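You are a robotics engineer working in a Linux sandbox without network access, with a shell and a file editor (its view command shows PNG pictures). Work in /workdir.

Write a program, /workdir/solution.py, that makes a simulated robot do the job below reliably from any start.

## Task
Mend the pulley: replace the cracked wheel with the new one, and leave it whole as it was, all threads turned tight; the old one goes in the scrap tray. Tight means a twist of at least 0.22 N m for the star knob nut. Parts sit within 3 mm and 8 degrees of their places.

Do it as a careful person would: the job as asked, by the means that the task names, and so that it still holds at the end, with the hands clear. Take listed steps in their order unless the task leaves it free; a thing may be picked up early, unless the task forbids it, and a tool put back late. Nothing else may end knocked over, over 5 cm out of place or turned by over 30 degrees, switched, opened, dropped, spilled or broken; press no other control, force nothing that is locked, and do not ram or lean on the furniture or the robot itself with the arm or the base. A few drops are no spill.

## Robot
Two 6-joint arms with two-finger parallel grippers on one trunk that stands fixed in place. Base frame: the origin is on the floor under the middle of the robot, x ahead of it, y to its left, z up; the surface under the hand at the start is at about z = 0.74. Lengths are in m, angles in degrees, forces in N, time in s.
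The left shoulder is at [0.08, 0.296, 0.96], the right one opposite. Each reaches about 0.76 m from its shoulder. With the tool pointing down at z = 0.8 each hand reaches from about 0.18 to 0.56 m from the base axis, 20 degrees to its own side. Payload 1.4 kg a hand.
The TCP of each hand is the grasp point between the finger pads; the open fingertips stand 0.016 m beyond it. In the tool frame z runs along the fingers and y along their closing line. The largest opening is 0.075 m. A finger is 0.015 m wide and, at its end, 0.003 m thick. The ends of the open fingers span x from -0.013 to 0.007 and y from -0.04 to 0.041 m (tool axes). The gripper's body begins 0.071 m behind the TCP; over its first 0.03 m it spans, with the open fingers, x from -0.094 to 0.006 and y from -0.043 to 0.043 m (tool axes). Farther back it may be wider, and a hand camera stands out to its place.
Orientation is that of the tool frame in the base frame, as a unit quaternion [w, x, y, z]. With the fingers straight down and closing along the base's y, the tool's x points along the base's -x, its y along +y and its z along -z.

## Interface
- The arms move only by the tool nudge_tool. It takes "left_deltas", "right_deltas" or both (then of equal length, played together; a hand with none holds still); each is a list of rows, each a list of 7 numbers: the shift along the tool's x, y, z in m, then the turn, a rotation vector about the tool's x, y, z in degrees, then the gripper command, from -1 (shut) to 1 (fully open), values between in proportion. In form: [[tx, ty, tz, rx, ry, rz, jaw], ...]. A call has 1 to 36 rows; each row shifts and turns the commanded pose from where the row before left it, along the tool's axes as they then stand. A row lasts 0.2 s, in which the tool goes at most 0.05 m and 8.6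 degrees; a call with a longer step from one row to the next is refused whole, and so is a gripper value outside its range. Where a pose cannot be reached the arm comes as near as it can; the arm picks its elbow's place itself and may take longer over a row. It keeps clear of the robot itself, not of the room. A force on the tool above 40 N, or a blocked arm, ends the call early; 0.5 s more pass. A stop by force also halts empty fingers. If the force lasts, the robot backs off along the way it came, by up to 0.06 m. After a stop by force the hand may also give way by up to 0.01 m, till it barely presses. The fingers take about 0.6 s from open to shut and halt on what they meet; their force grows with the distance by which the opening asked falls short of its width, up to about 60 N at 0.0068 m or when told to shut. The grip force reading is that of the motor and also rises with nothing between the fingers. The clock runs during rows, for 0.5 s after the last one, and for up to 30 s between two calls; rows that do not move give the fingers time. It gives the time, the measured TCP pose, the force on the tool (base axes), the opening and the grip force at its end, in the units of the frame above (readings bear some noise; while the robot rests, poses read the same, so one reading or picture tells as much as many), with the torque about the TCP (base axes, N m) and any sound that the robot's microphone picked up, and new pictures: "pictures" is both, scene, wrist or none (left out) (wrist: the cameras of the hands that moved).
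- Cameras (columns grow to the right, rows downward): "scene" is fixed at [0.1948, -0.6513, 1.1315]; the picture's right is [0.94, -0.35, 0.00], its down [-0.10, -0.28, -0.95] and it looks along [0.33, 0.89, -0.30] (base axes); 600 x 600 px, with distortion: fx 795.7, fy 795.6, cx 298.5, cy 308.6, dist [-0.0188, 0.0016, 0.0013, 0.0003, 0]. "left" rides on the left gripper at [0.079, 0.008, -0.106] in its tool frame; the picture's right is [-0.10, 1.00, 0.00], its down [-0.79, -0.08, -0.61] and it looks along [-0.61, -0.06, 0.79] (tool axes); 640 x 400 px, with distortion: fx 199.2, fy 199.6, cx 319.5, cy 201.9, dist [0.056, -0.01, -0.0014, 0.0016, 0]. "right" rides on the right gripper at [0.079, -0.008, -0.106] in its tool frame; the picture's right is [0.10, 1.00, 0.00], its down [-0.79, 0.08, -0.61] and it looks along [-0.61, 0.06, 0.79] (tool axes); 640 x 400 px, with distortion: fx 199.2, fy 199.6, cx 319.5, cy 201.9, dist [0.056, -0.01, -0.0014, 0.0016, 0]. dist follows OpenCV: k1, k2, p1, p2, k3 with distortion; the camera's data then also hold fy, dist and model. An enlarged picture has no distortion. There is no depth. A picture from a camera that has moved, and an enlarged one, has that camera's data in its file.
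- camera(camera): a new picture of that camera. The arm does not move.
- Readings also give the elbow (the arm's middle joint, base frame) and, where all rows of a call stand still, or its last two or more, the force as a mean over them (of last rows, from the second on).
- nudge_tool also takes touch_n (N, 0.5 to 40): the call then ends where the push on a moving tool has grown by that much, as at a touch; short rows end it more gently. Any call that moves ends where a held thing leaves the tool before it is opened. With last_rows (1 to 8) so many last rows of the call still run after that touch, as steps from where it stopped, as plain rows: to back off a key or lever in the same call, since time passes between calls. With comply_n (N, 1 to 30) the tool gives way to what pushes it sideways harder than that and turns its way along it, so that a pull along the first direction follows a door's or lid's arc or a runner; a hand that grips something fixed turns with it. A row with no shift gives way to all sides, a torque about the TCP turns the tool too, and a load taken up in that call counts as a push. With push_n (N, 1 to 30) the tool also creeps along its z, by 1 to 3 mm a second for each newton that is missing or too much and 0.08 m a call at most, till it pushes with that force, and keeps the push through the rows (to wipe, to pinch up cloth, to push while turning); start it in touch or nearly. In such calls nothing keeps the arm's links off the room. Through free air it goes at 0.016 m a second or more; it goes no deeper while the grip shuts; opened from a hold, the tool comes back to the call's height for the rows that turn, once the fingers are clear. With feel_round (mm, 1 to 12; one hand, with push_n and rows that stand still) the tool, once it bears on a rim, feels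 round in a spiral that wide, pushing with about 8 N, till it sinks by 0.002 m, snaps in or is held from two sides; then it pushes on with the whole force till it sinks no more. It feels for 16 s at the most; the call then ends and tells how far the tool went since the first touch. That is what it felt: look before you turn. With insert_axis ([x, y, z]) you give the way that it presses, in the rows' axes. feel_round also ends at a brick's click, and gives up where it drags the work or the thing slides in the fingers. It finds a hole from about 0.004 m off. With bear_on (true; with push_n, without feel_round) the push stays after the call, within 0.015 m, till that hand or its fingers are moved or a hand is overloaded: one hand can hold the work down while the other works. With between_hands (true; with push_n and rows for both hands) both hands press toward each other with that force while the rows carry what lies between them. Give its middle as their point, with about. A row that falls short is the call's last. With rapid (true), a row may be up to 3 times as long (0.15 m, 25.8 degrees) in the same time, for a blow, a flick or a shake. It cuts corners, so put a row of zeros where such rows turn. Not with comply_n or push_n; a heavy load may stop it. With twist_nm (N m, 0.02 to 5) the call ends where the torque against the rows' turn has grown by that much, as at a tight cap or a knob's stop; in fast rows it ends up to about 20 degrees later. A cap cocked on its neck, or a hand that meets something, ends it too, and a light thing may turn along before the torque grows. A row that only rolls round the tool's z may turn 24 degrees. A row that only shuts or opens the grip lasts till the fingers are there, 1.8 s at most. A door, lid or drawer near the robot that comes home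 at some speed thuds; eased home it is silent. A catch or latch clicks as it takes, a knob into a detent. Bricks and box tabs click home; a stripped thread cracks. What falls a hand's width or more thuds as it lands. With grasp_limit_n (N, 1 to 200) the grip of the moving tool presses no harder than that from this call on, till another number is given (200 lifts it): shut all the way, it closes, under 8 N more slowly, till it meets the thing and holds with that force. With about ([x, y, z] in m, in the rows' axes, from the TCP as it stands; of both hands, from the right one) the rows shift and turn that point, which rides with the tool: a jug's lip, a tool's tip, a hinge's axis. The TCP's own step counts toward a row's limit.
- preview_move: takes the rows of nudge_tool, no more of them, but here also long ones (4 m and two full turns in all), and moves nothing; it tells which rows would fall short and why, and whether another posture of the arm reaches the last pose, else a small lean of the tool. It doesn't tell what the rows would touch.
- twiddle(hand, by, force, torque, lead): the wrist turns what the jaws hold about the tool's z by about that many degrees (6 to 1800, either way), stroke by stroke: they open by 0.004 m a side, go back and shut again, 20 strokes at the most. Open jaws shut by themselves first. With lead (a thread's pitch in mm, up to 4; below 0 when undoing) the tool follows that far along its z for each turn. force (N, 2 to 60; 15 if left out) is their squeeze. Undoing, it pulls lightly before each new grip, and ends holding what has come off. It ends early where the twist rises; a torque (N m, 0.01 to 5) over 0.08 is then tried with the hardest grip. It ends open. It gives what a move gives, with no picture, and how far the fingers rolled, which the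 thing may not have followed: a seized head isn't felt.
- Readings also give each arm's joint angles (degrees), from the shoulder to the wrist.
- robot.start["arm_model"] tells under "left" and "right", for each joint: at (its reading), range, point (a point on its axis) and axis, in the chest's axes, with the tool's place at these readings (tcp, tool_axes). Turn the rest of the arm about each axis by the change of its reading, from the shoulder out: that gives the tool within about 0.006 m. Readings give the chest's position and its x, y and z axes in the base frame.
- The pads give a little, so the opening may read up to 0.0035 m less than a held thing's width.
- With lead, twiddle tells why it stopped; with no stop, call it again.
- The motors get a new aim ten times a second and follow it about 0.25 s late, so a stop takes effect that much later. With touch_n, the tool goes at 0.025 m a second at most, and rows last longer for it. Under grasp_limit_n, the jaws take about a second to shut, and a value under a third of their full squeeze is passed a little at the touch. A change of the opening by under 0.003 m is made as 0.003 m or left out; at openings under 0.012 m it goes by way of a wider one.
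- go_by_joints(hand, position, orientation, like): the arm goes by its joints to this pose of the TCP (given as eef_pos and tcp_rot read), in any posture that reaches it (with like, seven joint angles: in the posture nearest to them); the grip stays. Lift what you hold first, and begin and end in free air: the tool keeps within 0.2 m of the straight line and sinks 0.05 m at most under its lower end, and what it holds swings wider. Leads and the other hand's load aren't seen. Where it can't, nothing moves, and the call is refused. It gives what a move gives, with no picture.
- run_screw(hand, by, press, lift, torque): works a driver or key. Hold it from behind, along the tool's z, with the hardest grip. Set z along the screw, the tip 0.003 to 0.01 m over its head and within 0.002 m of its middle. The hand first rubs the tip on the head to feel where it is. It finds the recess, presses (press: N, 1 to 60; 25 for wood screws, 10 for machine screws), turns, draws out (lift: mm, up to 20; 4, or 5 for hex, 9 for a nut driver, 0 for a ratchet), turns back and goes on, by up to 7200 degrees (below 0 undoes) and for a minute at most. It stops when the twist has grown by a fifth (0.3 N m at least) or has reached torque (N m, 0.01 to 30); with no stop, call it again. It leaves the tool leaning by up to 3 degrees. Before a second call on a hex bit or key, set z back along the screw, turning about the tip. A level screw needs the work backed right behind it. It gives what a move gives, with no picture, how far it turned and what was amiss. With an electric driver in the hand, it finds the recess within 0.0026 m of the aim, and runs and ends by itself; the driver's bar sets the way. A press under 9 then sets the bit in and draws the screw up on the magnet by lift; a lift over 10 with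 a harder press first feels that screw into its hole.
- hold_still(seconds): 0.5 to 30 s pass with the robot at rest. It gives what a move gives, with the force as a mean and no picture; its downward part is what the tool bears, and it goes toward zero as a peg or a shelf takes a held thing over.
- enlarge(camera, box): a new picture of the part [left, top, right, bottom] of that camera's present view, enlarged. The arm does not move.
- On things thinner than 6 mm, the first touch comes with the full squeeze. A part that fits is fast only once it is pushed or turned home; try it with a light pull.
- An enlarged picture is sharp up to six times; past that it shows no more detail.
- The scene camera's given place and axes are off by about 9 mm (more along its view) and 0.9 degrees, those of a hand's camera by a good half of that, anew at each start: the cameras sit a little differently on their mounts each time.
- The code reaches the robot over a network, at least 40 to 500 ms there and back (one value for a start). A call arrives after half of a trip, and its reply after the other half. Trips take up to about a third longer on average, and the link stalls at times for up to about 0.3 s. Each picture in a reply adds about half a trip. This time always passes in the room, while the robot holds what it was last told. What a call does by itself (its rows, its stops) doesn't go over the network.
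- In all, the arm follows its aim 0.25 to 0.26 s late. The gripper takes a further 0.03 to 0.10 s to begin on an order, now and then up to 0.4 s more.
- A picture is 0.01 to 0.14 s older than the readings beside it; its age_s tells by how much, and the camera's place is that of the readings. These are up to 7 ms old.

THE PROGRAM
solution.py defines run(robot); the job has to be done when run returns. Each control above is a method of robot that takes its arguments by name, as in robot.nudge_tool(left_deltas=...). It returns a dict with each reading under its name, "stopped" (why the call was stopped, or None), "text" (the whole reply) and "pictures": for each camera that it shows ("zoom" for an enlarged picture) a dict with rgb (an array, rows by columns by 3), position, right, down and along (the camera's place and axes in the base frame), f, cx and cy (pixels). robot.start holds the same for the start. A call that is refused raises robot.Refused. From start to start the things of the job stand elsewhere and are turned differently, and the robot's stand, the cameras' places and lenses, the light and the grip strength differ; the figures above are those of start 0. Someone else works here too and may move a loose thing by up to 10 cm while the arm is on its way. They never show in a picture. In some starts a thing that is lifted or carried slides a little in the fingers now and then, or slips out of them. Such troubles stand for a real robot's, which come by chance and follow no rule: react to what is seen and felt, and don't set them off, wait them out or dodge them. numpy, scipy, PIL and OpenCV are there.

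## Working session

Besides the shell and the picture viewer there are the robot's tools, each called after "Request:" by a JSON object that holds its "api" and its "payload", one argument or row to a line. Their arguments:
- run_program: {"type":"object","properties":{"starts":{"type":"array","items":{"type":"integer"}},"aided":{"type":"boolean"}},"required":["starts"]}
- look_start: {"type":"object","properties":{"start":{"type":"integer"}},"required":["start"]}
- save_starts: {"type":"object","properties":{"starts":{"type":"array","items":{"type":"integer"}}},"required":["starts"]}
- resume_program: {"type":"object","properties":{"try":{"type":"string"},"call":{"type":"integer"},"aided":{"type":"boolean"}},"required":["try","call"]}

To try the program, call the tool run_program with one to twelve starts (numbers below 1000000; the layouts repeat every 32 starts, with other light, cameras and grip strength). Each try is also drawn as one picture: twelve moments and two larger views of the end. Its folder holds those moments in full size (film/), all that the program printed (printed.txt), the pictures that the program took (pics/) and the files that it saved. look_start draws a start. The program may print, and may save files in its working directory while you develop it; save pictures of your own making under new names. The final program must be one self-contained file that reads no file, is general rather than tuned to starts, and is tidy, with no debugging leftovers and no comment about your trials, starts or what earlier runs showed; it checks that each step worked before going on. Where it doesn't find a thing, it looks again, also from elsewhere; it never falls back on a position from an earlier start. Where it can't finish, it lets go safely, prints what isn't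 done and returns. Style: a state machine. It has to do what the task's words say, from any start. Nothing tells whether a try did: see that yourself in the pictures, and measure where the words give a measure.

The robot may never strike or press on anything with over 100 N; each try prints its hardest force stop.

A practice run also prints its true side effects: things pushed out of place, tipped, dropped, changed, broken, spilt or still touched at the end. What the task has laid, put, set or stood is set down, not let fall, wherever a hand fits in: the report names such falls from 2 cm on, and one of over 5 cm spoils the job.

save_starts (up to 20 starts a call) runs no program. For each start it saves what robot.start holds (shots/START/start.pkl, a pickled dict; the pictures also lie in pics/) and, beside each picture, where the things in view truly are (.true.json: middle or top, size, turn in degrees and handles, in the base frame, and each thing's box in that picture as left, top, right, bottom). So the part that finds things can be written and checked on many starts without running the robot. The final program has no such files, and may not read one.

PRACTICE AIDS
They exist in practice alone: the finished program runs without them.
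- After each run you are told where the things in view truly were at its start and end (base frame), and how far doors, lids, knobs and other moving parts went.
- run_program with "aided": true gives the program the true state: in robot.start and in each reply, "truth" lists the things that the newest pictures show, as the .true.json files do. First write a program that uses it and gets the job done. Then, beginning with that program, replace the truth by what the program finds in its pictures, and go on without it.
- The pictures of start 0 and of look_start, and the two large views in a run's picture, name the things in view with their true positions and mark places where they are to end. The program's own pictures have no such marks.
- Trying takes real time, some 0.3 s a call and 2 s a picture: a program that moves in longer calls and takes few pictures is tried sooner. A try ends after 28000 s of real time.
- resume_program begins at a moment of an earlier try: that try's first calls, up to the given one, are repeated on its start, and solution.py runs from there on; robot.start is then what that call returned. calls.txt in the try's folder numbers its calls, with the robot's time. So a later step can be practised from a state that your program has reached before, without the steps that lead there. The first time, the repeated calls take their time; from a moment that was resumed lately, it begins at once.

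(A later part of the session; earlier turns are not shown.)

View /workdir/pics/scenes0.png

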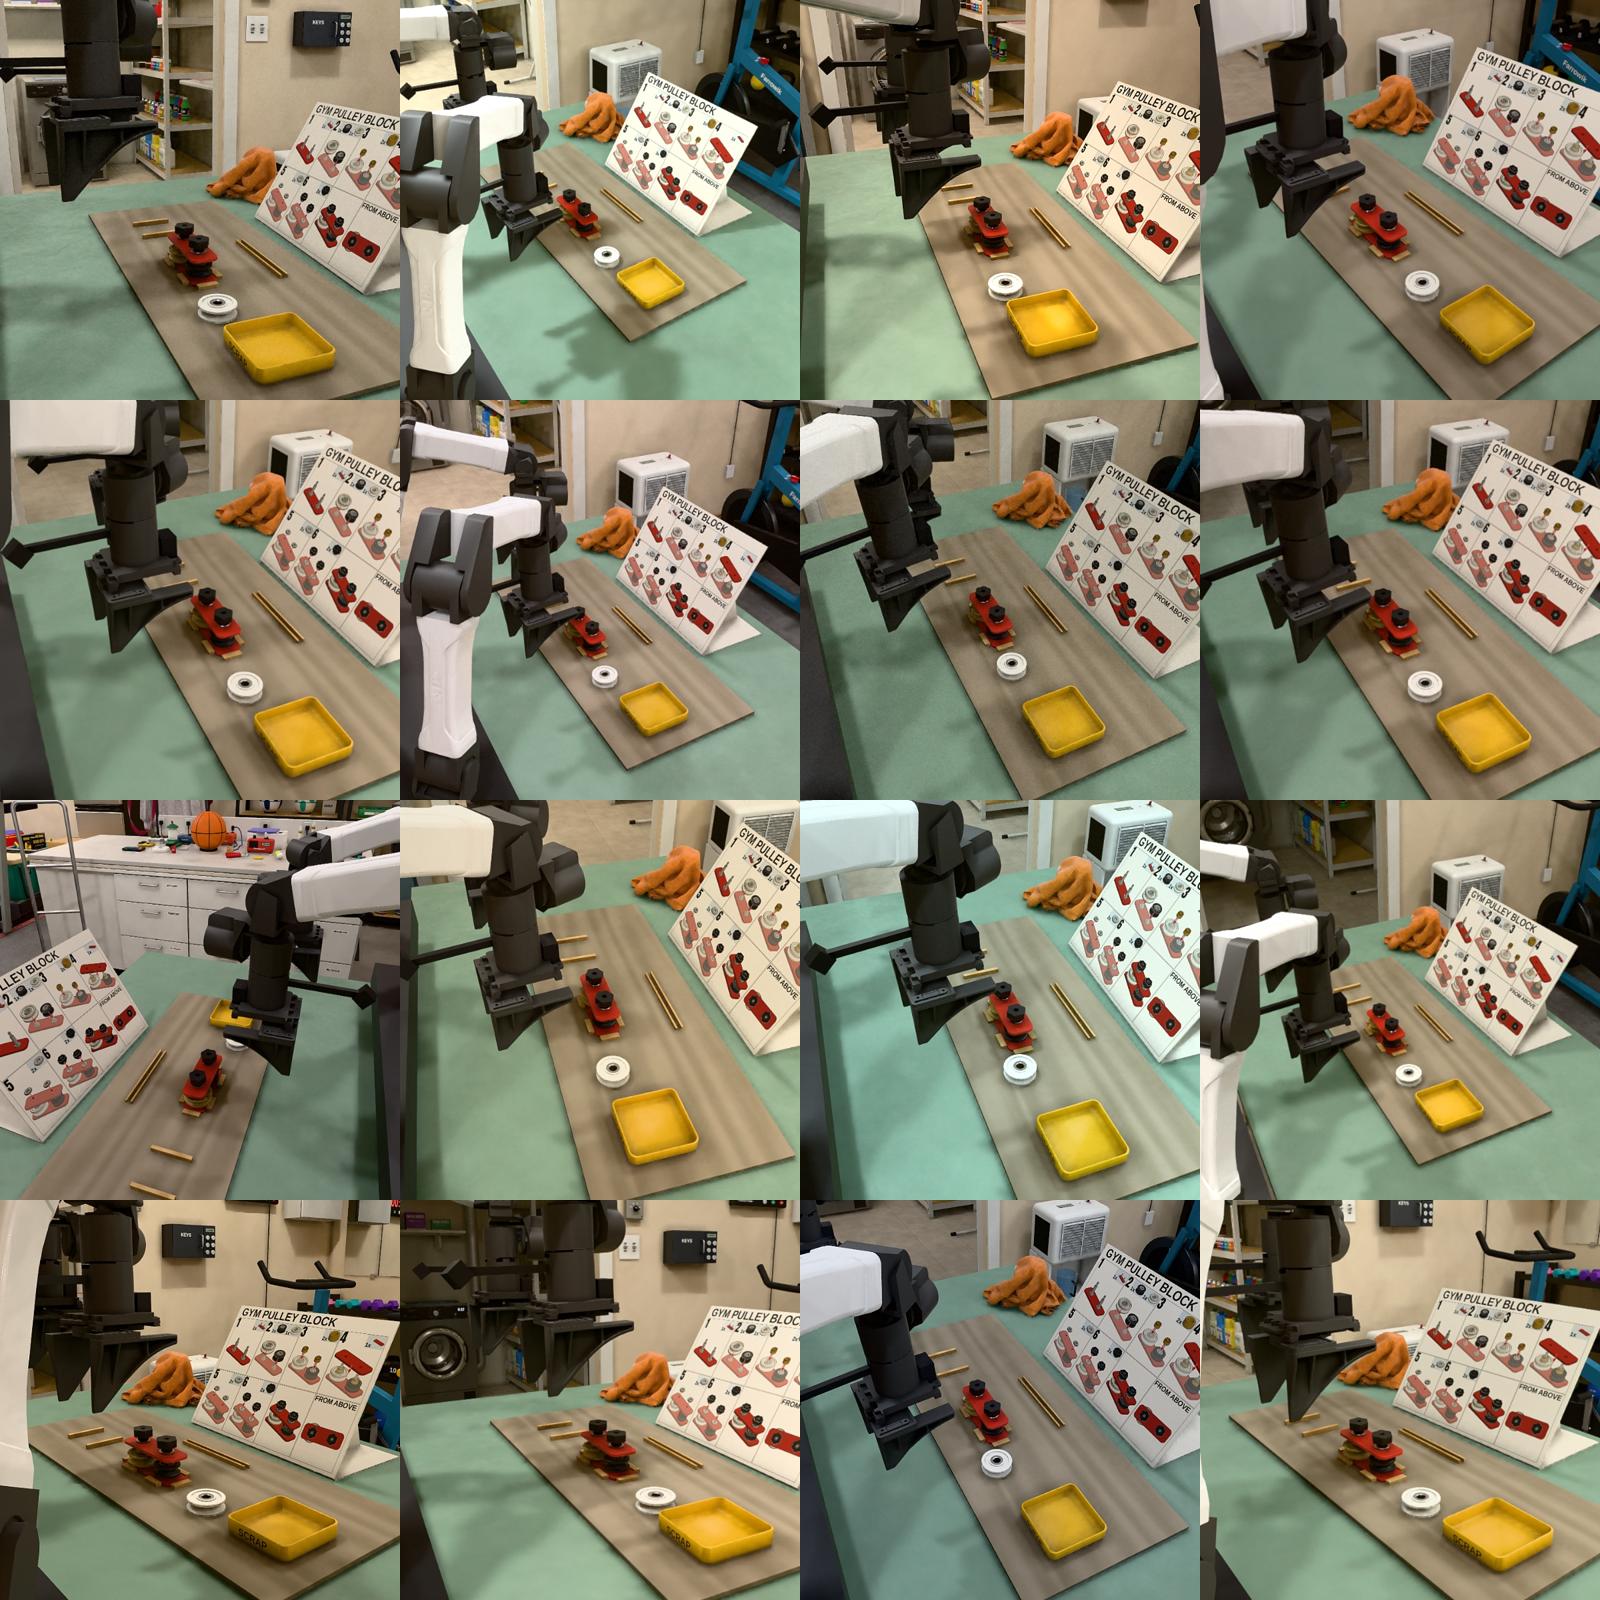

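View /workdir/pics/scenes1.png

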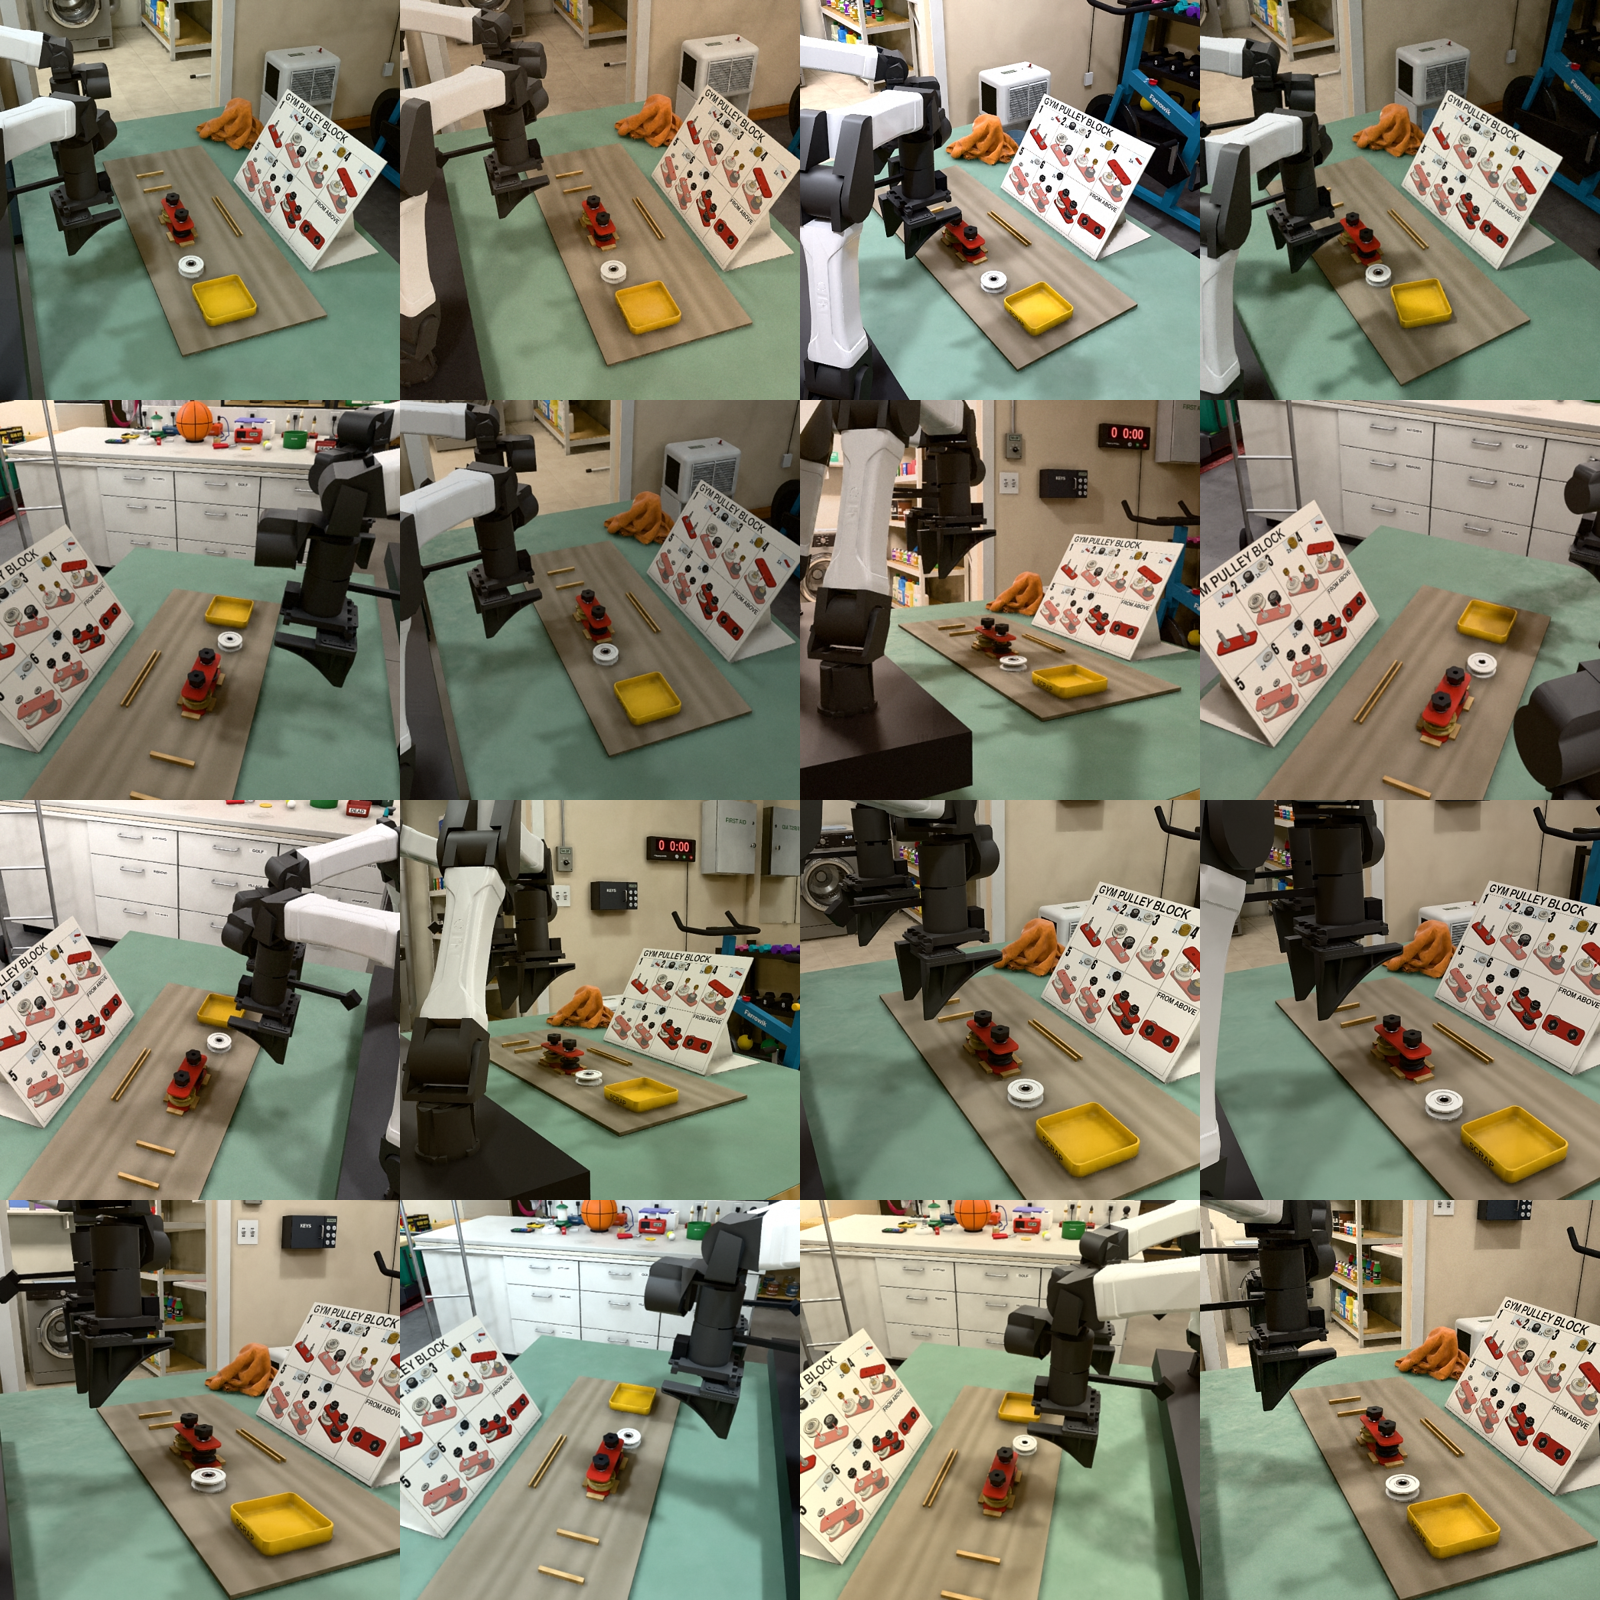

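```bash
cd /workdir; cat > solution.py <<'E'
import numpy as np
def run(robot):
    print([a for a in dir(robot) if not a.startswith('_')])
    def proj(p):
        c=robot.start['pictures']['scene']; d=np.array(p)-c['position']
        z=d@c['along']; return c['cx']+c['f']*(d@c['right'])/z, c['cy']+c['f']*(d@c['down'])/z
    T={t['name']:t for t in robot.start['truth']} if isinstance(robot.start['truth'],list) else None
    print(type(robot.start['truth']), robot.start['truth'])
    b=np.array(T['pulley block base']['centre'])
    for off,h in [((0,0,0),55),((0.12,0,-0.03),60),((0,0.2,-0.03),55),((-0.02,-0.165,-0.02),50),((0.27,0.05,0.08),140)]:
        u,v=proj(b+off)
        box=[int(max(0,u-h)),int(max(0,v-h)),int(min(600,u+h)),int(min(600,v+h))]
        r=robot.enlarge(camera='scene',box=box)
        print(box,r['text'],{k:(v if k!='rgb' else v.shape) for k,v in r['pictures']['zoom'].items()})
E
```

```text
(no output)
```

Request:
{"api": "run_program", "payload": {
  "starts": [12,29],
  "aided": true
}}

```text
start 12: the program ran to its end; ended at 1 s after 5 calls; force stops 0; side effects: none; picture: runs/004_start12/film.png
truly, at the start (base frame, m): small black wheel middle [0.505, 0.134, 0.768], turned -90.0 degrees; new wheel middle [0.485, 0.005, 0.759], turned -90.0 degrees; pulley block cover middle [0.505, 0.17, 0.793], turned -90.0 degrees; thick washer middle [0.505, 0.206, 0.798], turned -90.0 degrees; brass spacer middle [0.505, 0.134, 0.784], turned -90.0 degrees; thick washer middle [0.505, 0.134, 0.798], turned -90.0 degrees; star knob nut middle [0.505, 0.206, 0.81], turned -90.0 degrees; star knob nut middle [0.505, 0.134, 0.81], turned -90.0 degrees; cracked wheel middle [0.505, 0.206, 0.768], turned -90.0 degrees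; scrap top [0.515, -0.12, 0.753], turned -90.0 degrees; pulley block base middle [0.505, 0.17, 0.778], turned -90.0 degrees; scrap tray middle [0.515, -0.12, 0.761], turned -90.0 degrees; pulley project board middle [0.55, 0.17, 0.749], turned -90.0 degrees
truly, at the end (base frame, m): small black wheel middle [0.505, 0.134, 0.768], turned -90.0 degrees; new wheel middle [0.485, 0.005, 0.759], turned -90.0 degrees; pulley block cover middle [0.505, 0.17, 0.793], turned -90.0 degrees; thick washer middle [0.505, 0.206, 0.798], turned -90.0 degrees; brass spacer middle [0.505, 0.134, 0.784], turned -90.0 degrees; thick washer middle [0.505, 0.134, 0.798], turned -90.0 degrees; star knob nut middle [0.505, 0.206, 0.81], turned -90.0 degrees; star knob nut middle [0.505, 0.134, 0.81], turned -90.0 degrees; cracked wheel middle [0.505, 0.206, 0.768], turned -90.0 degrees; scrap top [0.515, -0.12, 0.753], turned -90.0 degrees; pulley block base middle [0.505, 0.17, 0.778], turned -90.0 degrees; scrap tray middle [0.515, -0.12, 0.761], turned -90.0 degrees; pulley project board middle [0.55, 0.17, 0.749], turned -90.0 degrees
': -90.0, 'tilt': 0, 'foot_top_z': [0.8, 0.821]}, {'name': 'star knob nut', 'centre': [0.505, 0.134, 0.81], 'size': [0.036, 0.036, 0.021], 'yaw': -90.0, 'tilt': 0, 'foot_top_z': [0.8, 0.821]}, {'name': 'cracked wheel', 'centre': [0.505, 0.206, 0.768], 'size': [0.058, 0.057, 0.02], 'yaw': -90.0, 'tilt': 0, 'foot_top_z': [0.758, 0.778]}, {'name': 'scrap', 'top': [0.515, -0.12, 0.753], 'size': [0.104, 0.104], 'yaw': -90.0}, {'name': 'pulley block base', 'centre': [0.505, 0.17, 0.778], 'size': [0.14, 0.048, 0.057], 'yaw': -90.0, 'tilt': 0, 'foot_top_z': [0.749, 0.806]}, {'name': 'scrap tray', 'centre': [0.515, -0.12, 0.761], 'size': [0.11, 0.11, 0.025],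 'yaw': -90.0, 'tilt': 0, 'foot_top_z': [0.749, 0.774]}, {'name': 'pulley project board', 'centre': [0.55, 0.17, 0.749], 'size': [0.78, 0.32, 0.019], 'yaw': -90.0, 'tilt': 0, 'foot_top_z': [0.74, 0.759]}]
[164, 334, 274, 444] 5.45 times; it has an f, cx and cy of its own {'position': array([ 0.0222, -0.5612,  1.1134]), 'right': array([ 0.7727, -0.6348,  0.    ]), 'down': array([-0.1674, -0.2037, -0.9646]), 'along': array([ 0.6123,  0.7453, -0.2636]), 'f': 4375.2, 'cx': 733.6, 'cy': -138.3, 'age_s': 0.073, 'rgb': (600, 600, 3)}
[239, 330, 359, 450] 5.00 times; it has an f, cx and cy of its own {'position': array([ 0.0222, -0.5612,  1.1134]), 'right': array([ 0.7727, -0.6348,  0.    ]), 'down': array([-0.1674, -0.2037, -0.9646]), 'along': array([ 0.6123,  0.7453, -0.2636]), 'f': 4011.6, 'cx': 297.4, 'cy': -106.9, 'age_s': 0.068, 'rgb': (600, 600, 3)}
[82, 314, 192, 424] 5.44 times; it has an f, cx and cy of its own {'position': array([ 0.0222, -0.5612,  1.1134]), 'right': array([ 0.7727, -0.6348,  0.    ]), 'down': array([-0.1674, -0.2037, -0.9646]), 'along': array([ 0.6123,  0.7453, -0.2636]), 'f': 4365.3, 'cx': 1179.1, 'cy': -28.6, 'age_s': 0.052, 'rgb': (600, 600, 3)}
[246, 409, 346, 509] 5.99 times; it has an f, cx and cy of its own {'position': array([ 0.0222, -0.5612,  1.1134]), 'right': array([ 0.7727, -0.6348,  0.    ]), 'down': array([-0.1674, -0.2037, -0.9646]), 'along': array([ 0.6123,  0.7453, -0.2636]), 'f': 4811.3, 'cx': 315.1, 'cy': -601.6, 'age_s': 0.102, 'rgb': (600, 600, 3)}
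[220, 140, 500, 420] 2.14 times; it has an f, cx and cy of its own {'position': array([ 0.0222, -0.5612,  1.1134]), 'right': array([ 0.7727, -0.6348,  0.    ]), 'down': array([-0.1674, -0.2037, -0.9646]), 'along': array([ 0.6123,  0.7453, -0.2636]), 'f': 1716.4, 'cx': 168.1, 'cy': 361.6, 'age_s': 0.076, 'rgb': (600, 600, 3)}

start 29: the program ran to its end; ended at 1 s after 5 calls; force stops 0; side effects: none; picture: runs/004_start29/film.png
truly, at the start (base frame, m): small black wheel middle [0.505, 0.134, 0.768], turned -90.0 degrees; new wheel middle [0.485, 0.051, 0.759], turned 111.0 degrees; pulley block cover middle [0.505, 0.17, 0.793], turned -90.0 degrees; thick washer middle [0.505, 0.206, 0.798], turned -90.0 degrees; thick washer middle [0.505, 0.134, 0.798], turned -90.0 degrees; star knob nut middle [0.505, 0.206, 0.81], turned -90.0 degrees; star knob nut middle [0.505, 0.134, 0.81], turned -90.0 degrees; cracked wheel middle [0.505, 0.206, 0.768], turned -90.0 degrees; scrap top [0.515, -0.12, 0.753], turned -90.0 degrees; scrap tray middle [0.515, -0.12, 0.761], turned -90.0 degrees; pulley block base middle [0.505, 0.17, 0.778], turned -90.0 degrees; pulley project board middle [0.55, 0.17, 0.749], turned -90.0 degrees
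truly, at the end (base frame, m): small black wheel middle [0.505, 0.134, 0.768], turned -90.0 degrees; new wheel middle [0.485, 0.051, 0.759], turned 111.0 degrees; pulley block cover middle [0.505, 0.17, 0.793], turned -90.0 degrees; thick washer middle [0.505, 0.206, 0.798], turned -90.0 degrees; thick washer middle [0.505, 0.134, 0.798], turned -90.0 degrees; star knob nut middle [0.505, 0.206, 0.81], turned -90.0 degrees; star knob nut middle [0.505, 0.134, 0.81], turned -90.0 degrees; cracked wheel middle [0.505, 0.206, 0.768], turned -90.0 degrees; scrap top [0.515, -0.12, 0.753], turned -90.0 degrees; scrap tray middle [0.515, -0.12, 0.761], turned -90.0 degrees; pulley block base middle [0.505, 0.17, 0.778], turned -90.0 degrees; pulley project board middle [0.55, 0.17, 0.749], turned -90.0 degrees
 'size': [0.036, 0.036, 0.021], 'yaw': -90.0, 'tilt': 0, 'foot_top_z': [0.8, 0.821]}, {'name': 'star knob nut', 'centre': [0.505, 0.134, 0.81], 'size': [0.036, 0.036, 0.021], 'yaw': -90.0, 'tilt': 0, 'foot_top_z': [0.8, 0.821]}, {'name': 'cracked wheel', 'centre': [0.505, 0.206, 0.768], 'size': [0.058, 0.057, 0.02], 'yaw': -90.0, 'tilt': 0, 'foot_top_z': [0.758, 0.778]}, {'name': 'scrap', 'top': [0.515, -0.12, 0.753], 'size': [0.104, 0.104], 'yaw': -90.0}, {'name': 'scrap tray', 'centre': [0.515, -0.12, 0.761], 'size': [0.11, 0.11, 0.025], 'yaw': -90.0, 'tilt': 0, 'foot_top_z': [0.749, 0.774]}, {'name': 'pulley block base', 'centre': [0.505, 0.17, 0.778], 'size': [0.14, 0.048, 0.057], 'yaw': -90.0, 'tilt': 0, 'foot_top_z': [0.749, 0.806]}, {'name': 'pulley project board', 'centre': [0.55, 0.17, 0.749], 'size': [0.78, 0.32, 0.019], 'yaw': -90.0, 'tilt': 0, 'foot_top_z': [0.74, 0.759]}]
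[255, 356, 365, 466] 5.45 times; it has an f, cx and cy of its own {'position': array([0.3293, 0.7773, 1.3631]), 'right': array([-0.953, -0.303,  0.   ]), 'down': array([-0.1649,  0.5186, -0.839 ]), 'along': array([ 0.2542, -0.7995, -0.5442]), 'f': 3227.2, 'cx': 237.3, 'cy': -258.4, 'age_s': 0.104, 'rgb': (600, 600, 3)}
[173, 349, 293, 469] 4.99 times; it has an f, cx and cy of its own {'position': array([0.3293, 0.7773, 1.3631]), 'right': array([-0.953, -0.303,  0.   ]), 'down': array([-0.1649,  0.5186, -0.839 ]), 'along': array([ 0.2542, -0.7995, -0.5442]), 'f': 2954.9, 'cx': 627.3, 'cy': -201.6, 'age_s': 0.133, 'rgb': (600, 600, 3)}
[206, 485, 316, 595] 5.42 times; it has an f, cx and cy of its own {'position': array([0.3293, 0.7773, 1.3631]), 'right': array([-0.953, -0.303,  0.   ]), 'down': array([-0.1649,  0.5186, -0.839 ]), 'along': array([ 0.2542, -0.7995, -0.5442]), 'f': 3207.8, 'cx': 503.9, 'cy': -956.4, 'age_s': 0.115, 'rgb': (600, 600, 3)}
[299, 307, 399, 407] 5.99 times; it has an f, cx and cy of its own {'position': array([0.3293, 0.7773, 1.3631]), 'right': array([-0.953, -0.303,  0.   ]), 'down': array([-0.1649,  0.5186, -0.839 ]), 'along': array([ 0.2542, -0.7995, -0.5442]), 'f': 3548.9, 'cx': -2.8, 'cy': 9.9, 'age_s': 0.101, 'rgb': (600, 600, 3)}
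[0, 212, 256, 492] 2.13 times; it has an f, cx and cy of its own {'position': array([0.3293, 0.7773, 1.3631]), 'right': array([-0.953, -0.303,  0.   ]), 'down': array([-0.1649,  0.5186, -0.839 ]), 'along': array([ 0.2542, -0.7995, -0.5442]), 'f': 1261.2, 'cx': 665.0, 'cy': 207.4, 'age_s': 0.13, 'rgb': (600, 600, 3)}
```

```bash
cd /workdir; ls runs/004_start12 runs/004_start12/pics; head -c 400 runs/004_start12/printed.txt; cat runs/004_start12/calls.txt; cat > mont.py <<'E'
import sys
from PIL import Image
def mont(files,out,cols=3,size=None):
    ims=[Image.open(f).convert('RGB') for f in files]
    if size: ims=[i.resize((size,int(size*i.height/i.width)),Image.LANCZOS) for i in ims]
    w=max(i.width for i in ims);h=max(i.height for i in ims)
    W=Image.new('RGB',(w*cols,h*((len(ims)+cols-1)//cols)))
    for k,i in enumerate(ims): W.paste(i,(k%cols*w,k//cols*h))
    W.save(out)
if __name__=='__main__':
    mont(sys.argv[4:],sys.argv[1],int(sys.argv[2]),int(sys.argv[3]) or None)
E
python3 mont.py pics/m.png 3 0 runs/004_start12/pics/*zoom*.png runs/004_start29/pics/001*zoom*.png
```

```text
runs/004_start12:
calls.txt
film
film.png
pics
printed.txt
solution.py

runs/004_start12/pics:
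000_left.json
000_left.png
000_right.json
000_right.png
000_scene.json
000_scene.png
001_zoom.json
001_zoom.png
002_zoom.json
002_zoom.png
003_zoom.json
003_zoom.png
004_zoom.json
004_zoom.png
005_zoom.json
005_zoom.png
['Refused', 'start']
<class 'list'> [{'name': 'small black wheel', 'centre': [0.505, 0.134, 0.768], 'size': [0.046, 0.045, 0.02], 'yaw': -90.0, 'tilt': 0, 'foot_top_z': [0.758, 0.778]}, {'name': 'new wheel', 'centre': [0.485, 0.005, 0.759], 'size': [0.058, 0.057, 0.02], 'yaw': -90.0, 'tilt': 0, 'foot_top_z': [0.749, 0.769]}, {'name': 'pulley block cover', 'centre': [0.505, 0.17, 0.793], 'size': [01 0.1 s enlarge
2 0.4 s enlarge
3 0.6 s enlarge
4 0.9 s enlarge
5 1.1 s enlarge
```

View /workdir/pics/m.png

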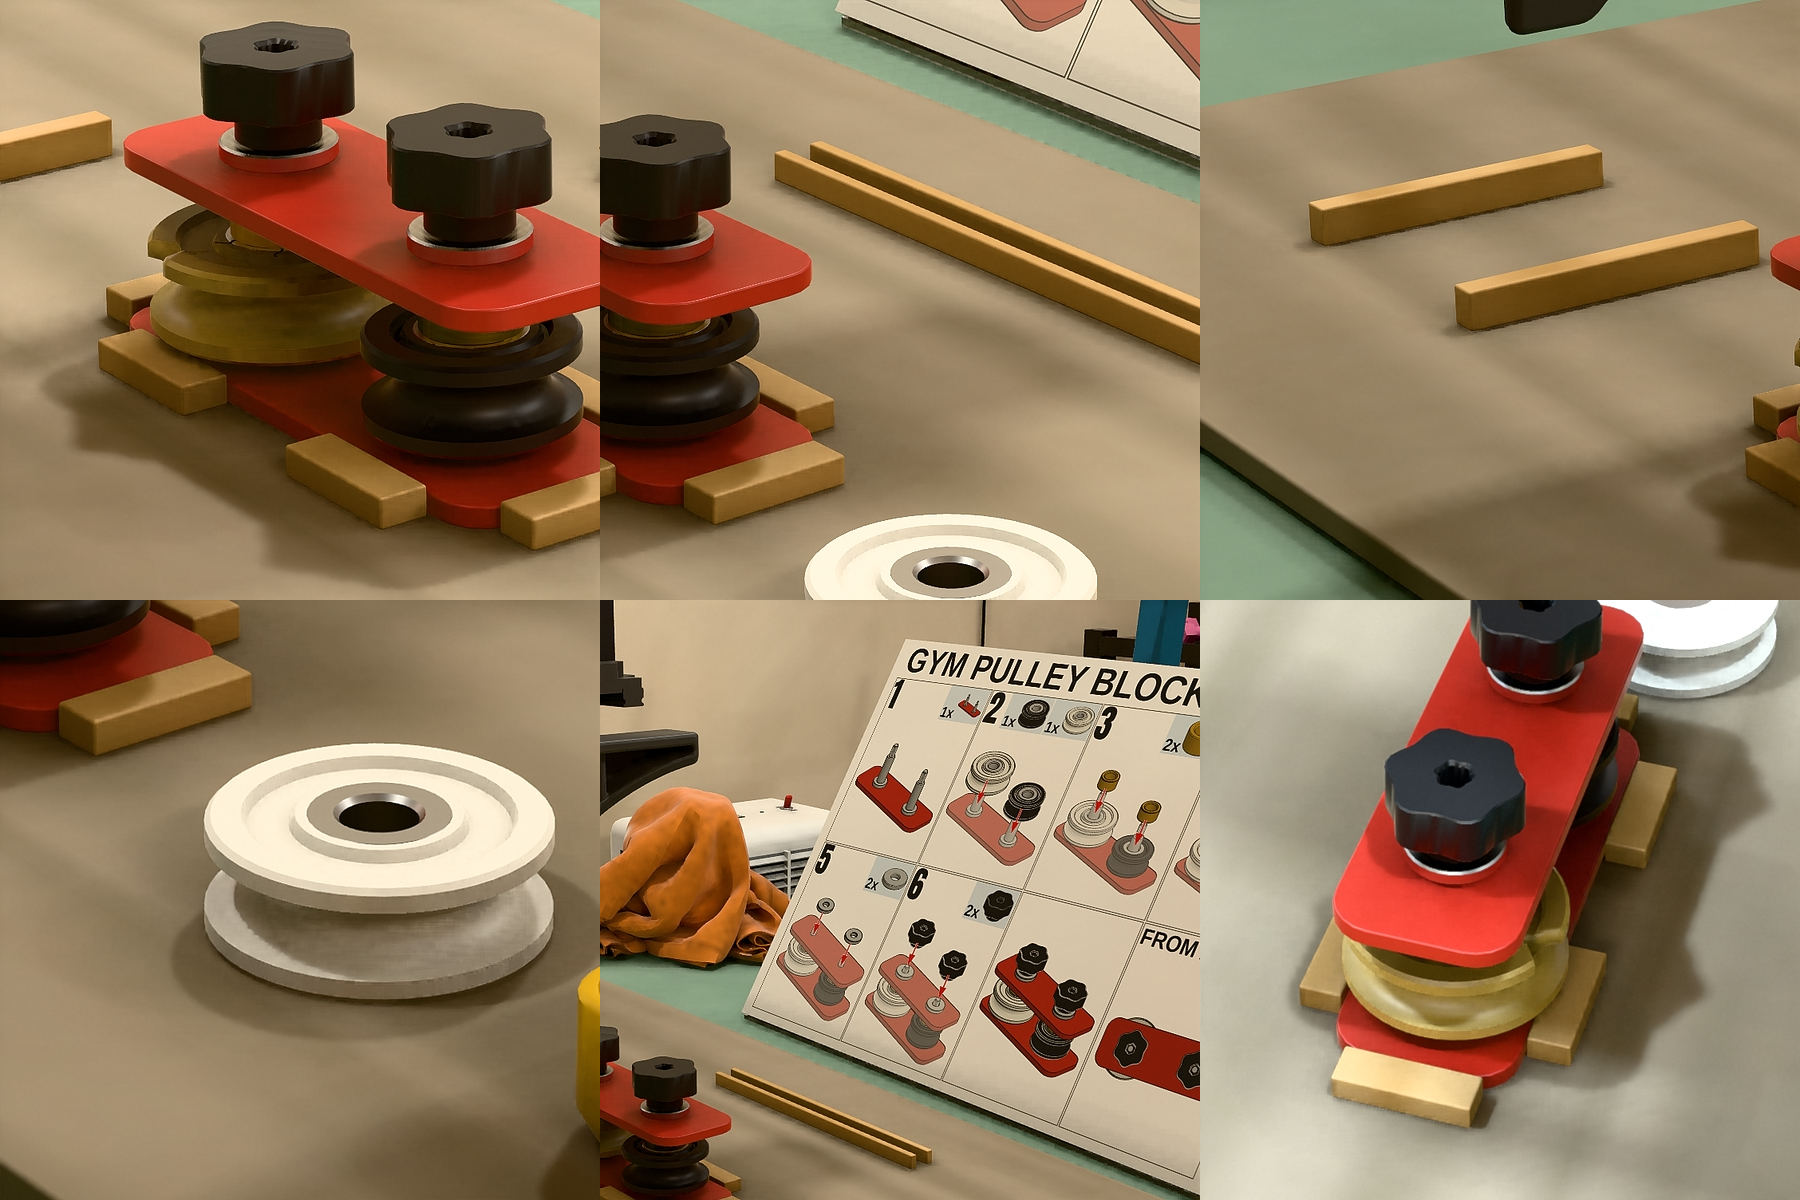

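```bash
cd /workdir; cat > kin.py <<'E'
import numpy as np,pickle
from scipy.spatial.transform import Rotation as Rot
from scipy.optimize import least_squares
class Arm:
    def __init__(s,m,chest=(0,0,0.96)):
        k=[0,1,3,4,5,6]
        s.at=np.array(m['at'])[k]; s.rng=np.array(m['range'])[k]
        s.pt=np.array(m['point'])[k]+chest; s.ax=np.array(m['axis'])[k]
        s.ax/=np.linalg.norm(s.ax,axis=1)[:,None]
        s.tcp=np.array(m['tcp'])+chest; s.R=Rot.from_matrix(np.array(m['tool_axes']).T).as_matrix()
    def fk(s,q,full=False):
        R=np.eye(3);t=np.zeros(3);P=[];A=[]
        for i in range(6):
            P.append(R@s.pt[i]+t);A.append(R@s.ax[i])
            r=Rot.from_rotvec(s.ax[i]*np.radians(q[i]-s.at[i])).as_matrix()
            t=t+R@(s.pt[i]-r@s.pt[i]);R=R@r
        if full: return R@s.tcp+t,R@s.R,np.array(P),np.array(A)
        return R@s.tcp+t,R@s.R
    def ik(s,p,R,q0=None):
        def f(q):
            a,b=s.fk(q); return np.r_[(a-p)*1000,Rot.from_matrix(b@R.T).as_rotvec()*200]
        r=least_squares(f,np.clip(s.at if q0 is None else q0,s.rng[:,0]+.1,s.rng[:,1]-.1),bounds=(s.rng[:,0],s.rng[:,1]))
        return r.x,np.linalg.norm(r.fun)
DOWN=np.diag([-1.,1,-1])
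def ori(yaw,tilt): return Rot.from_euler('z',yaw,degrees=True).as_matrix()@Rot.from_euler('y',-tilt,degrees=True).as_matrix()@DOWN
if __name__=='__main__':
    d=pickle.load(open('shots/0/start.pkl','rb'))
    L=Arm(d['arm_model']['left']);Rr=Arm(d['arm_model']['right'])
    for s in [1,3,14]:
        e=pickle.load(open(f'shots/{s}/start.pkl','rb'))
        print(L.fk(np.array(e['left_joint angles'])[[0,1,3,4,5,6]])[0],e['left_eef_pos'])
    np.set_printoptions(precision=0,suppress=True,linewidth=150)
    print(ori(0,20)[:,2]*100)
    for p in [(0.505,0.184,0.81),(0.505,0.134,0.81),(0.555,0.134,0.81),(0.555,0.134,0.87),(0.505,0.034,0.81),(0.535,0.005,0.76),(0.485,-0.095,0.76),(0.515,-0.22,0.77),(0.565,-0.12,0.77),(0.69,0.17,0.765)]:
        print(p)
        for yaw in [0,-30]:
          for tilt in [0,10,20,30,45]:
            q,e=L.ik(np.array(p),ori(yaw,tilt))
            if e<1: print('   ',yaw,tilt,q,round(e,1))
E
python3 kin.py
```

```text
[0.31134366 0.24311165 1.02664593] [0.3112, 0.243, 1.0259]
[0.25018957 0.47520687 0.96709901] [0.2501, 0.4754, 0.9667]
[0.23362327 0.49282438 0.96736558] [0.2338, 0.4927, 0.9672]
[ 34.   0. -94.]
(0.505, 0.184, 0.81)
    0 0 [13. 62. 50. 68. 90. 13.] 0.0
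    0 10 [14. 50. 72. 49. 92. 14.] 0.0
    0 20 [15. 41. 88. 31. 95. 14.] 0.0
    0 30 [ 16.  34. 102.  14.  98.  14.] 0.0
    0 45 [ 18.  29. 120. -12. 103.  13.] 0.0
    -30 0 [ 16.  62.  50.  68.  90. -14.] 0.0
    -30 10 [ 15.  50.  72.  49.  87. -15.] 0.0
    -30 20 [ 14.  41.  88.  31.  85. -15.] 0.0
    -30 30 [ 13.  34. 102.  14.  82. -15.] 0.0
    -30 45 [ 11.  29. 120. -12.  77. -14.] 0.0
(0.505, 0.134, 0.81)
    0 0 [19. 68. 38. 74. 90. 19.] 0.0
    0 10 [20. 53. 65. 52. 93. 20.] 0.0
    0 20 [21. 44. 82. 35. 97. 20.] 0.0
    0 30 [ 23.  38.  97.  18. 101.  20.] 0.0
    0 45 [ 25.  32. 114.  -9. 107.  18.] 0.0
    -30 0 [21. 69. 36. 75. 90. -9.] 0.0
    -30 10 [21. 53. 65. 52. 88. -9.] 0.0
    -30 20 [20. 44. 83. 33. 87. -9.] 0.0
    -30 30 [19. 37. 98. 15. 85. -9.] 0.0
    -30 45 [ 18.  31. 117. -12.  82.  -8.] 0.0
(0.555, 0.134, 0.81)
    0 10 [18. 72. 28. 70. 93. 18.] 0.0
    0 20 [19. 56. 61. 44. 96. 18.] 0.0
    0 30 [ 20.  47.  80.  25. 100.  18.] 0.0
    0 45 [ 22.  40. 101.  -3. 105.  16.] 0.0
    -30 10 [ 19.  73.  28.  70.  88. -11.] 0.0
    -30 20 [ 18.  55.  62.  43.  86. -11.] 0.0
    -30 30 [ 17.  46.  81.  23.  84. -11.] 0.0
    -30 45 [ 16.  39. 102.  -5.  80. -10.] 0.0
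(0.555, 0.134, 0.87)
    0 20 [19. 53. 52. 56. 96. 18.] 0.0
    0 30 [ 20.  42.  74.  35. 100.  18.] 0.0
    0 45 [ 22.  33.  96.   8. 105.  16.] 0.0
    -30 20 [ 18.  53.  53.  55.  86. -11.] 0.0
    -30 30 [ 17.  42.  75.  34.  84. -11.] 0.0
    -30 45 [ 16.  32.  98.   6.  80. -10.] 0.0
(0.505, 0.034, 0.81)
    0 10 [30. 70. 34. 68. 95. 30.] 0.0
    0 20 [ 32.  56.  61.  46. 100.  30.] 0.0
    0 30 [ 34.  48.  78.  28. 106.  30.] 0.0
    0 45 [ 37.  41.  98.   3. 115.  28.] 0.0
    -30 10 [31. 70. 33. 67. 90.  1.] 0.0
    -30 20 [31. 54. 64. 41. 90.  1.] 0.0
    -30 30 [31. 45. 83. 21. 90.  1.] 0.0
    -30 45 [ 31.  38. 104.  -7.  91.   1.] 0.0
(0.535, 0.005, 0.76)
    0 20 [ 33.  74.  37.  52. 101.  31.] 0.0
    0 30 [ 34.  62.  62.  30. 106.  31.] 0.0
    0 45 [ 37.  55.  84.   2. 115.  28.] 0.0
    -30 20 [32. 71. 43. 46. 91.  2.] 0.0
    -30 30 [32. 59. 69. 22. 91.  2.] 0.0
    -30 45 [32. 52. 92. -9. 92.  2.] 0.0
(0.485, -0.095, 0.76)
    0 30 [ 46.  73.  41.  44. 111.  42.] 0.0
    0 45 [ 49.  62.  68.  17. 122.  40.] 0.0
    -30 30 [44. 66. 56. 29. 97. 12.] 0.0
    -30 45 [ 45.  56.  83.  -3. 101.  11.] 0.0
(0.515, -0.22, 0.77)
(0.565, -0.12, 0.77)
    -30 45 [41. 75. 43. 18. 98.  8.] 0.0
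(0.69, 0.17, 0.765)
    0 45 [13. 70. 52. 13. 99. 10.] 0.0
    -30 45 [  9.  72.  49.  16.  75. -15.] 0.0
```

```bash
cd /workdir; cat > lib0.py <<'E'
import numpy as np, pickle
from scipy.spatial.transform import Rotation as Rot
np.set_printoptions(precision=4,suppress=True,linewidth=160)
DOWN=np.diag([-1.,1,-1])
def ori(yaw,tilt): return Rot.from_euler('z',yaw,degrees=True).as_matrix()@Rot.from_euler('y',-tilt,degrees=True).as_matrix()@DOWN
def q2R(q): return Rot.from_quat([q[1],q[2],q[3],q[0]]).as_matrix()
def rv(R): return np.degrees(Rot.from_matrix(R).as_rotvec())
LOG=[]
class Hand:
    def __init__(s,robot,side):
        s.robot=robot;s.side=side;s.take(robot.start);s.cp=s.p.copy();s.cR=s.R.copy();s.jaw=1.0
    def take(s,r):
        s.r=r;s.p=np.array(r[s.side+'_eef_pos']);s.R=q2R(r[s.side+'_tcp_rot']);s.f=np.array(r[s.side+'_ft_force']);s.gap=r[s.side+'_finger_gap'];s.q=np.array(r[s.side+'_joint angles'])
    def rows(s,p,R,step=0.025,turn=6,nmin=1):
        w=Rot.from_matrix(R@s.cR.T).as_rotvec();d=p-s.cp
        n=int(max(nmin,np.ceil(np.linalg.norm(d)/step),np.ceil(np.degrees(np.linalg.norm(w))/turn)))
        out=[]
        for i in range(n):
            out.append([*map(float,s.cR.T@d/n),*map(float,np.degrees(s.cR.T@w/n)),s.jaw])
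            s.cR=Rot.from_rotvec(w/n).as_matrix()@s.cR
        s.cp=np.array(p,float)
        return out
    def play(s,rows,**k):
        for i in range(0,len(rows),36):
            r=s.robot.nudge_tool(**{s.side+'_deltas':rows[i:i+36]},**k);s.take(r)
        return r
    def go(s,p,R=None,step=0.025,turn=6,nmin=1,**k):
        return s.play(s.rows(np.array(p,float),s.cR if R is None else R,step,turn,nmin),**k)
    def show(s,t=''):
        print(t,'t=%.1f'%s.r['time'],'cmd',s.cp,'err mm',np.round((s.p-s.cp)*1000,1),'rot',np.round(rv(s.R@s.cR.T),2),'F',s.f,'q',s.q,s.r['stopped'] or '')
def proj(c,p):
    d=np.array(p)-c['position'];z=d@c['along'];x,y=d@c['right']/z,d@c['down']/z
    k=c.get('dist',[0]*5);r2=x*x+y*y;g=1+k[0]*r2+k[1]*r2*r2
    return c['cx']+c['f']*x*g,c['cy']+c['f']*y*g
def zoom(robot,name,c,p,h):
    u,v=proj(c,p);H,W=c['rgb'].shape[:2]
    u=min(max(u,h),W-h);v=min(max(v,h),H-h)
    return robot.enlarge(camera=name,box=[int(u-h),int(v-h),int(u-h)+2*h,int(v-h)+2*h])['pictures']['zoom']
E
cat > exp.py <<'E'
def run(robot):
    T={t['name']:t for t in robot.start['truth']}
    b=np.array(T['pulley block base']['centre']);b[2]=0.749
    L=Hand(robot,'left');R=Hand(robot,'right')
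    R.go([0.28,-0.3,0.97]);R.show('R')
    for k in range(2):
        L.go(L.cp);L.show('still')
    r=L.go(b+[-0.03,0.036,0.16],ori(-10,25));L.show('above');print(r['text'])
    for k in range(3):
        L.go(L.cp);L.show('still')
    for d in [(1,0,0)]*5+[(-1,0,0)]*8+[(0,1,0)]*5+[(0,-1,0)]*8+[(0,0,1)]*6+[(0,0,-1)]*8:
        L.go(L.cp+np.array(d)*0.001);L.show(str(d))
    r=L.go(b+[0,0.036,0.11],ori(-10,25),pictures='both');L.show('above')
    c=r['pictures']['left']
    zoom(robot,'left',c,b+[0,0,0.04],100)
    z=zoom(robot,'left',c,b+[0,0.036,0.06],40)
    print({k:(v if k!='rgb' else v.shape) for k,v in z.items()})
    zoom(robot,'left',c,L.p,80)
    c=r['pictures']['scene']
    zoom(robot,'scene',c,L.p,60)
    zoom(robot,'scene',c,L.p+[0,0,0.05],140)
    L.jaw=-1;r=L.go(L.cp,nmin=4,pictures='wrist');L.show('shut')
    zoom(robot,'left',r['pictures']['left'],L.p,40)
    zoom(robot,'scene',c,L.p,60)
E
cat lib0.py exp.py > solution.py
```

```text
(no output)
```

Request:
{"api": "run_program", "payload": {
  "starts": [12],
  "aided": true
}}

```text
start 12: the program ran to its end; ended at 50 s after 56 calls; force stops 0; side effects: none; picture: runs/005_start12/film.png
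truly, at the start (base frame, m): small black wheel middle [0.505, 0.134, 0.768], turned -90.0 degrees; new wheel middle [0.485, 0.005, 0.759], turned -90.0 degrees; pulley block cover middle [0.505, 0.17, 0.793], turned -90.0 degrees; thick washer middle [0.505, 0.206, 0.798], turned -90.0 degrees; brass spacer middle [0.505, 0.134, 0.784], turned -90.0 degrees; thick washer middle [0.505, 0.134, 0.798], turned -90.0 degrees; star knob nut middle [0.505, 0.206, 0.81], turned -90.0 degrees; star knob nut middle [0.505, 0.134, 0.81], turned -90.0 degrees; cracked wheel middle [0.505, 0.206, 0.768], turned -90.0 degrees; scrap top [0.515, -0.12, 0.753], turned -90.0 degrees; pulley block base middle [0.505, 0.17, 0.778], turned -90.0 degrees; scrap tray middle [0.515, -0.12, 0.761], turned -90.0 degrees; pulley project board middle [0.55, 0.17, 0.749], turned -90.0 degrees
truly, at the end (base frame, m): small black wheel middle [0.505, 0.134, 0.768], turned -90.0 degrees; new wheel middle [0.485, 0.005, 0.759], turned -90.0 degrees; pulley block cover middle [0.505, 0.17, 0.793], turned -90.0 degrees; thick washer middle [0.505, 0.206, 0.798], turned -90.0 degrees; brass spacer middle [0.505, 0.134, 0.784], turned -90.0 degrees; thick washer middle [0.505, 0.134, 0.798], turned -90.0 degrees; star knob nut middle [0.505, 0.206, 0.81], turned -90.0 degrees; star knob nut middle [0.505, 0.134, 0.81], turned -90.0 degrees; cracked wheel middle [0.505, 0.206, 0.768], turned -90.0 degrees; scrap top [0.515, -0.12, 0.753], turned -90.0 degrees; pulley block base middle [0.505, 0.17, 0.778], turned -90.0 degrees; pulley project board middle [0.55, 0.17, 0.749], turned -90.0 degrees; pulley block leaflet middle [0.838, 0.17, 0.873], turned -92.0 degrees; scrap tray middle [0.515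, -0.12, 0.761], turned -90.0 degrees
0.9] q [13.4 21.6  0.  96.3 37.4 91.2  3.1] 
(0, 0, 1) t=34.3 cmd [0.472 0.203 0.911] err mm [-0.3  0.5 -2.5] rot [-0.09  0.2  -0.13] F [-0.9  0.7 -1.6] q [13.4 21.6  0.  96.  37.6 91.2  3.1] 
(0, 0, 1) t=35.2 cmd [0.472 0.203 0.912] err mm [-0.1  0.2 -2.8] rot [-0.21  0.1  -0.15] F [-1.2  1.3 -0.2] q [13.4 21.6  0.  95.9 37.7 91.2  3.1] 
(0, 0, 1) t=36.0 cmd [0.472 0.203 0.913] err mm [-0.2 -0.4 -2.7] rot [-0.12  0.09 -0.02] F [ 1.5  0.6 -0.9] q [13.5 21.5  0.  95.7 37.9 91.3  3.2] 
(0, 0, 1) t=36.9 cmd [0.472 0.203 0.914] err mm [-0.7 -0.4 -3.6] rot [-0.1   0.31 -0.02] F [-0.7  0.  -1. ] q [13.5 21.5  0.  95.6 38.2 91.3  3.2] 
(0, 0, 1) t=37.8 cmd [0.472 0.203 0.915] err mm [-0.9 -0.5 -3.9] rot [-0.1   0.31 -0.02] F [-0.8  1.1 -2. ] q [13.5 21.5  0.  95.5 38.4 91.3  3.2] 
(0, 0, -1) t=38.7 cmd [0.472 0.203 0.914] err mm [-0.9 -0.4 -3.2] rot [-0.09  0.42 -0.02] F [ 0.1  0.5 -0.3] q [13.5 21.6  0.  95.5 38.4 91.3  3.2] 
(0, 0, -1) t=39.5 cmd [0.472 0.203 0.913] err mm [-0.9 -0.4 -2.3] rot [-0.09  0.42 -0.02] F [1.  0.3 1.3] q [13.5 21.6  0.  95.5 38.4 91.3  3.2] 
(0, 0, -1) t=40.5 cmd [0.472 0.203 0.912] err mm [-0.6 -0.1 -1.3] rot [-0.1   0.31 -0.02] F [ 1.   0.5 -0.5] q [13.4 21.6  0.  95.5 38.3 91.3  3.2] 
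(0, 0, -1) t=41.4 cmd [0.472 0.203 0.911] err mm [-0.7 -0.4 -0.2] rot [-0.1   0.31 -0.02] F [ 0.1 -1.   0.4] q [13.5 21.6  0.  95.5 38.3 91.3  3.2] 
(0, 0, -1) t=42.3 cmd [0.472 0.203 0.91 ] err mm [0.5 0.3 0.6] rot [-0.15  0.09  0.1 ] F [ 0.5 -1.   0.3] q [13.3 21.5  0.  95.6 37.9 91.3  3.2] 
(0, 0, -1) t=43.2 cmd [0.472 0.203 0.909] err mm [ 0.5 -0.2  1. ] rot [-0.12  0.09 -0.02] F [ 1.1 -0.3  1.9] q [13.4 21.6  0.  95.7 37.8 91.3  3.2] 
(0, 0, -1) t=44.0 cmd [0.472 0.203 0.908] err mm [ 0.8 -0.4  1.7] rot [-0.16 -0.04  0.09] F [0.3 0.1 0.4] q [13.5 21.6  0.  95.8 37.6 91.3  3.2] 
(0, 0, -1) t=44.9 cmd [0.472 0.203 0.907] err mm [ 1.  -0.6  1.9] rot [-0.28 -0.15  0.07] F [0.6 0.1 0.3] q [13.5 21.6  0.  96.  37.3 91.3  3.2] 
above t=46.2 cmd [0.505 0.206 0.859] err mm [-3.2 -2.5  1.3] rot [0.1  0.07 0.03] F [-2.   0.5  2.1] q [12.5 30.9  0.  93.8 30.5 91.2  2.3] 
{'position': array([0.388 , 0.2322, 0.9243]), 'right': array([0.2566, 0.9656, 0.0428]), 'down': array([ 0.4365, -0.1552,  0.8862]), 'along': array([ 0.8624, -0.2087, -0.4613]), 'f': 1007.4, 'cx': 317.6, 'cy': 491.9, 'age_s': 0.037, 'rgb': (397, 640, 3)}
shut t=49.5 cmd [0.505 0.206 0.859] err mm [-0.8 -2.2  0.6] rot [ 0.03 -0.06 -0.22] F [0.8 0.5 0.4] q [12.4 31.3  0.  93.3 30.4 91.   1.9]
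```

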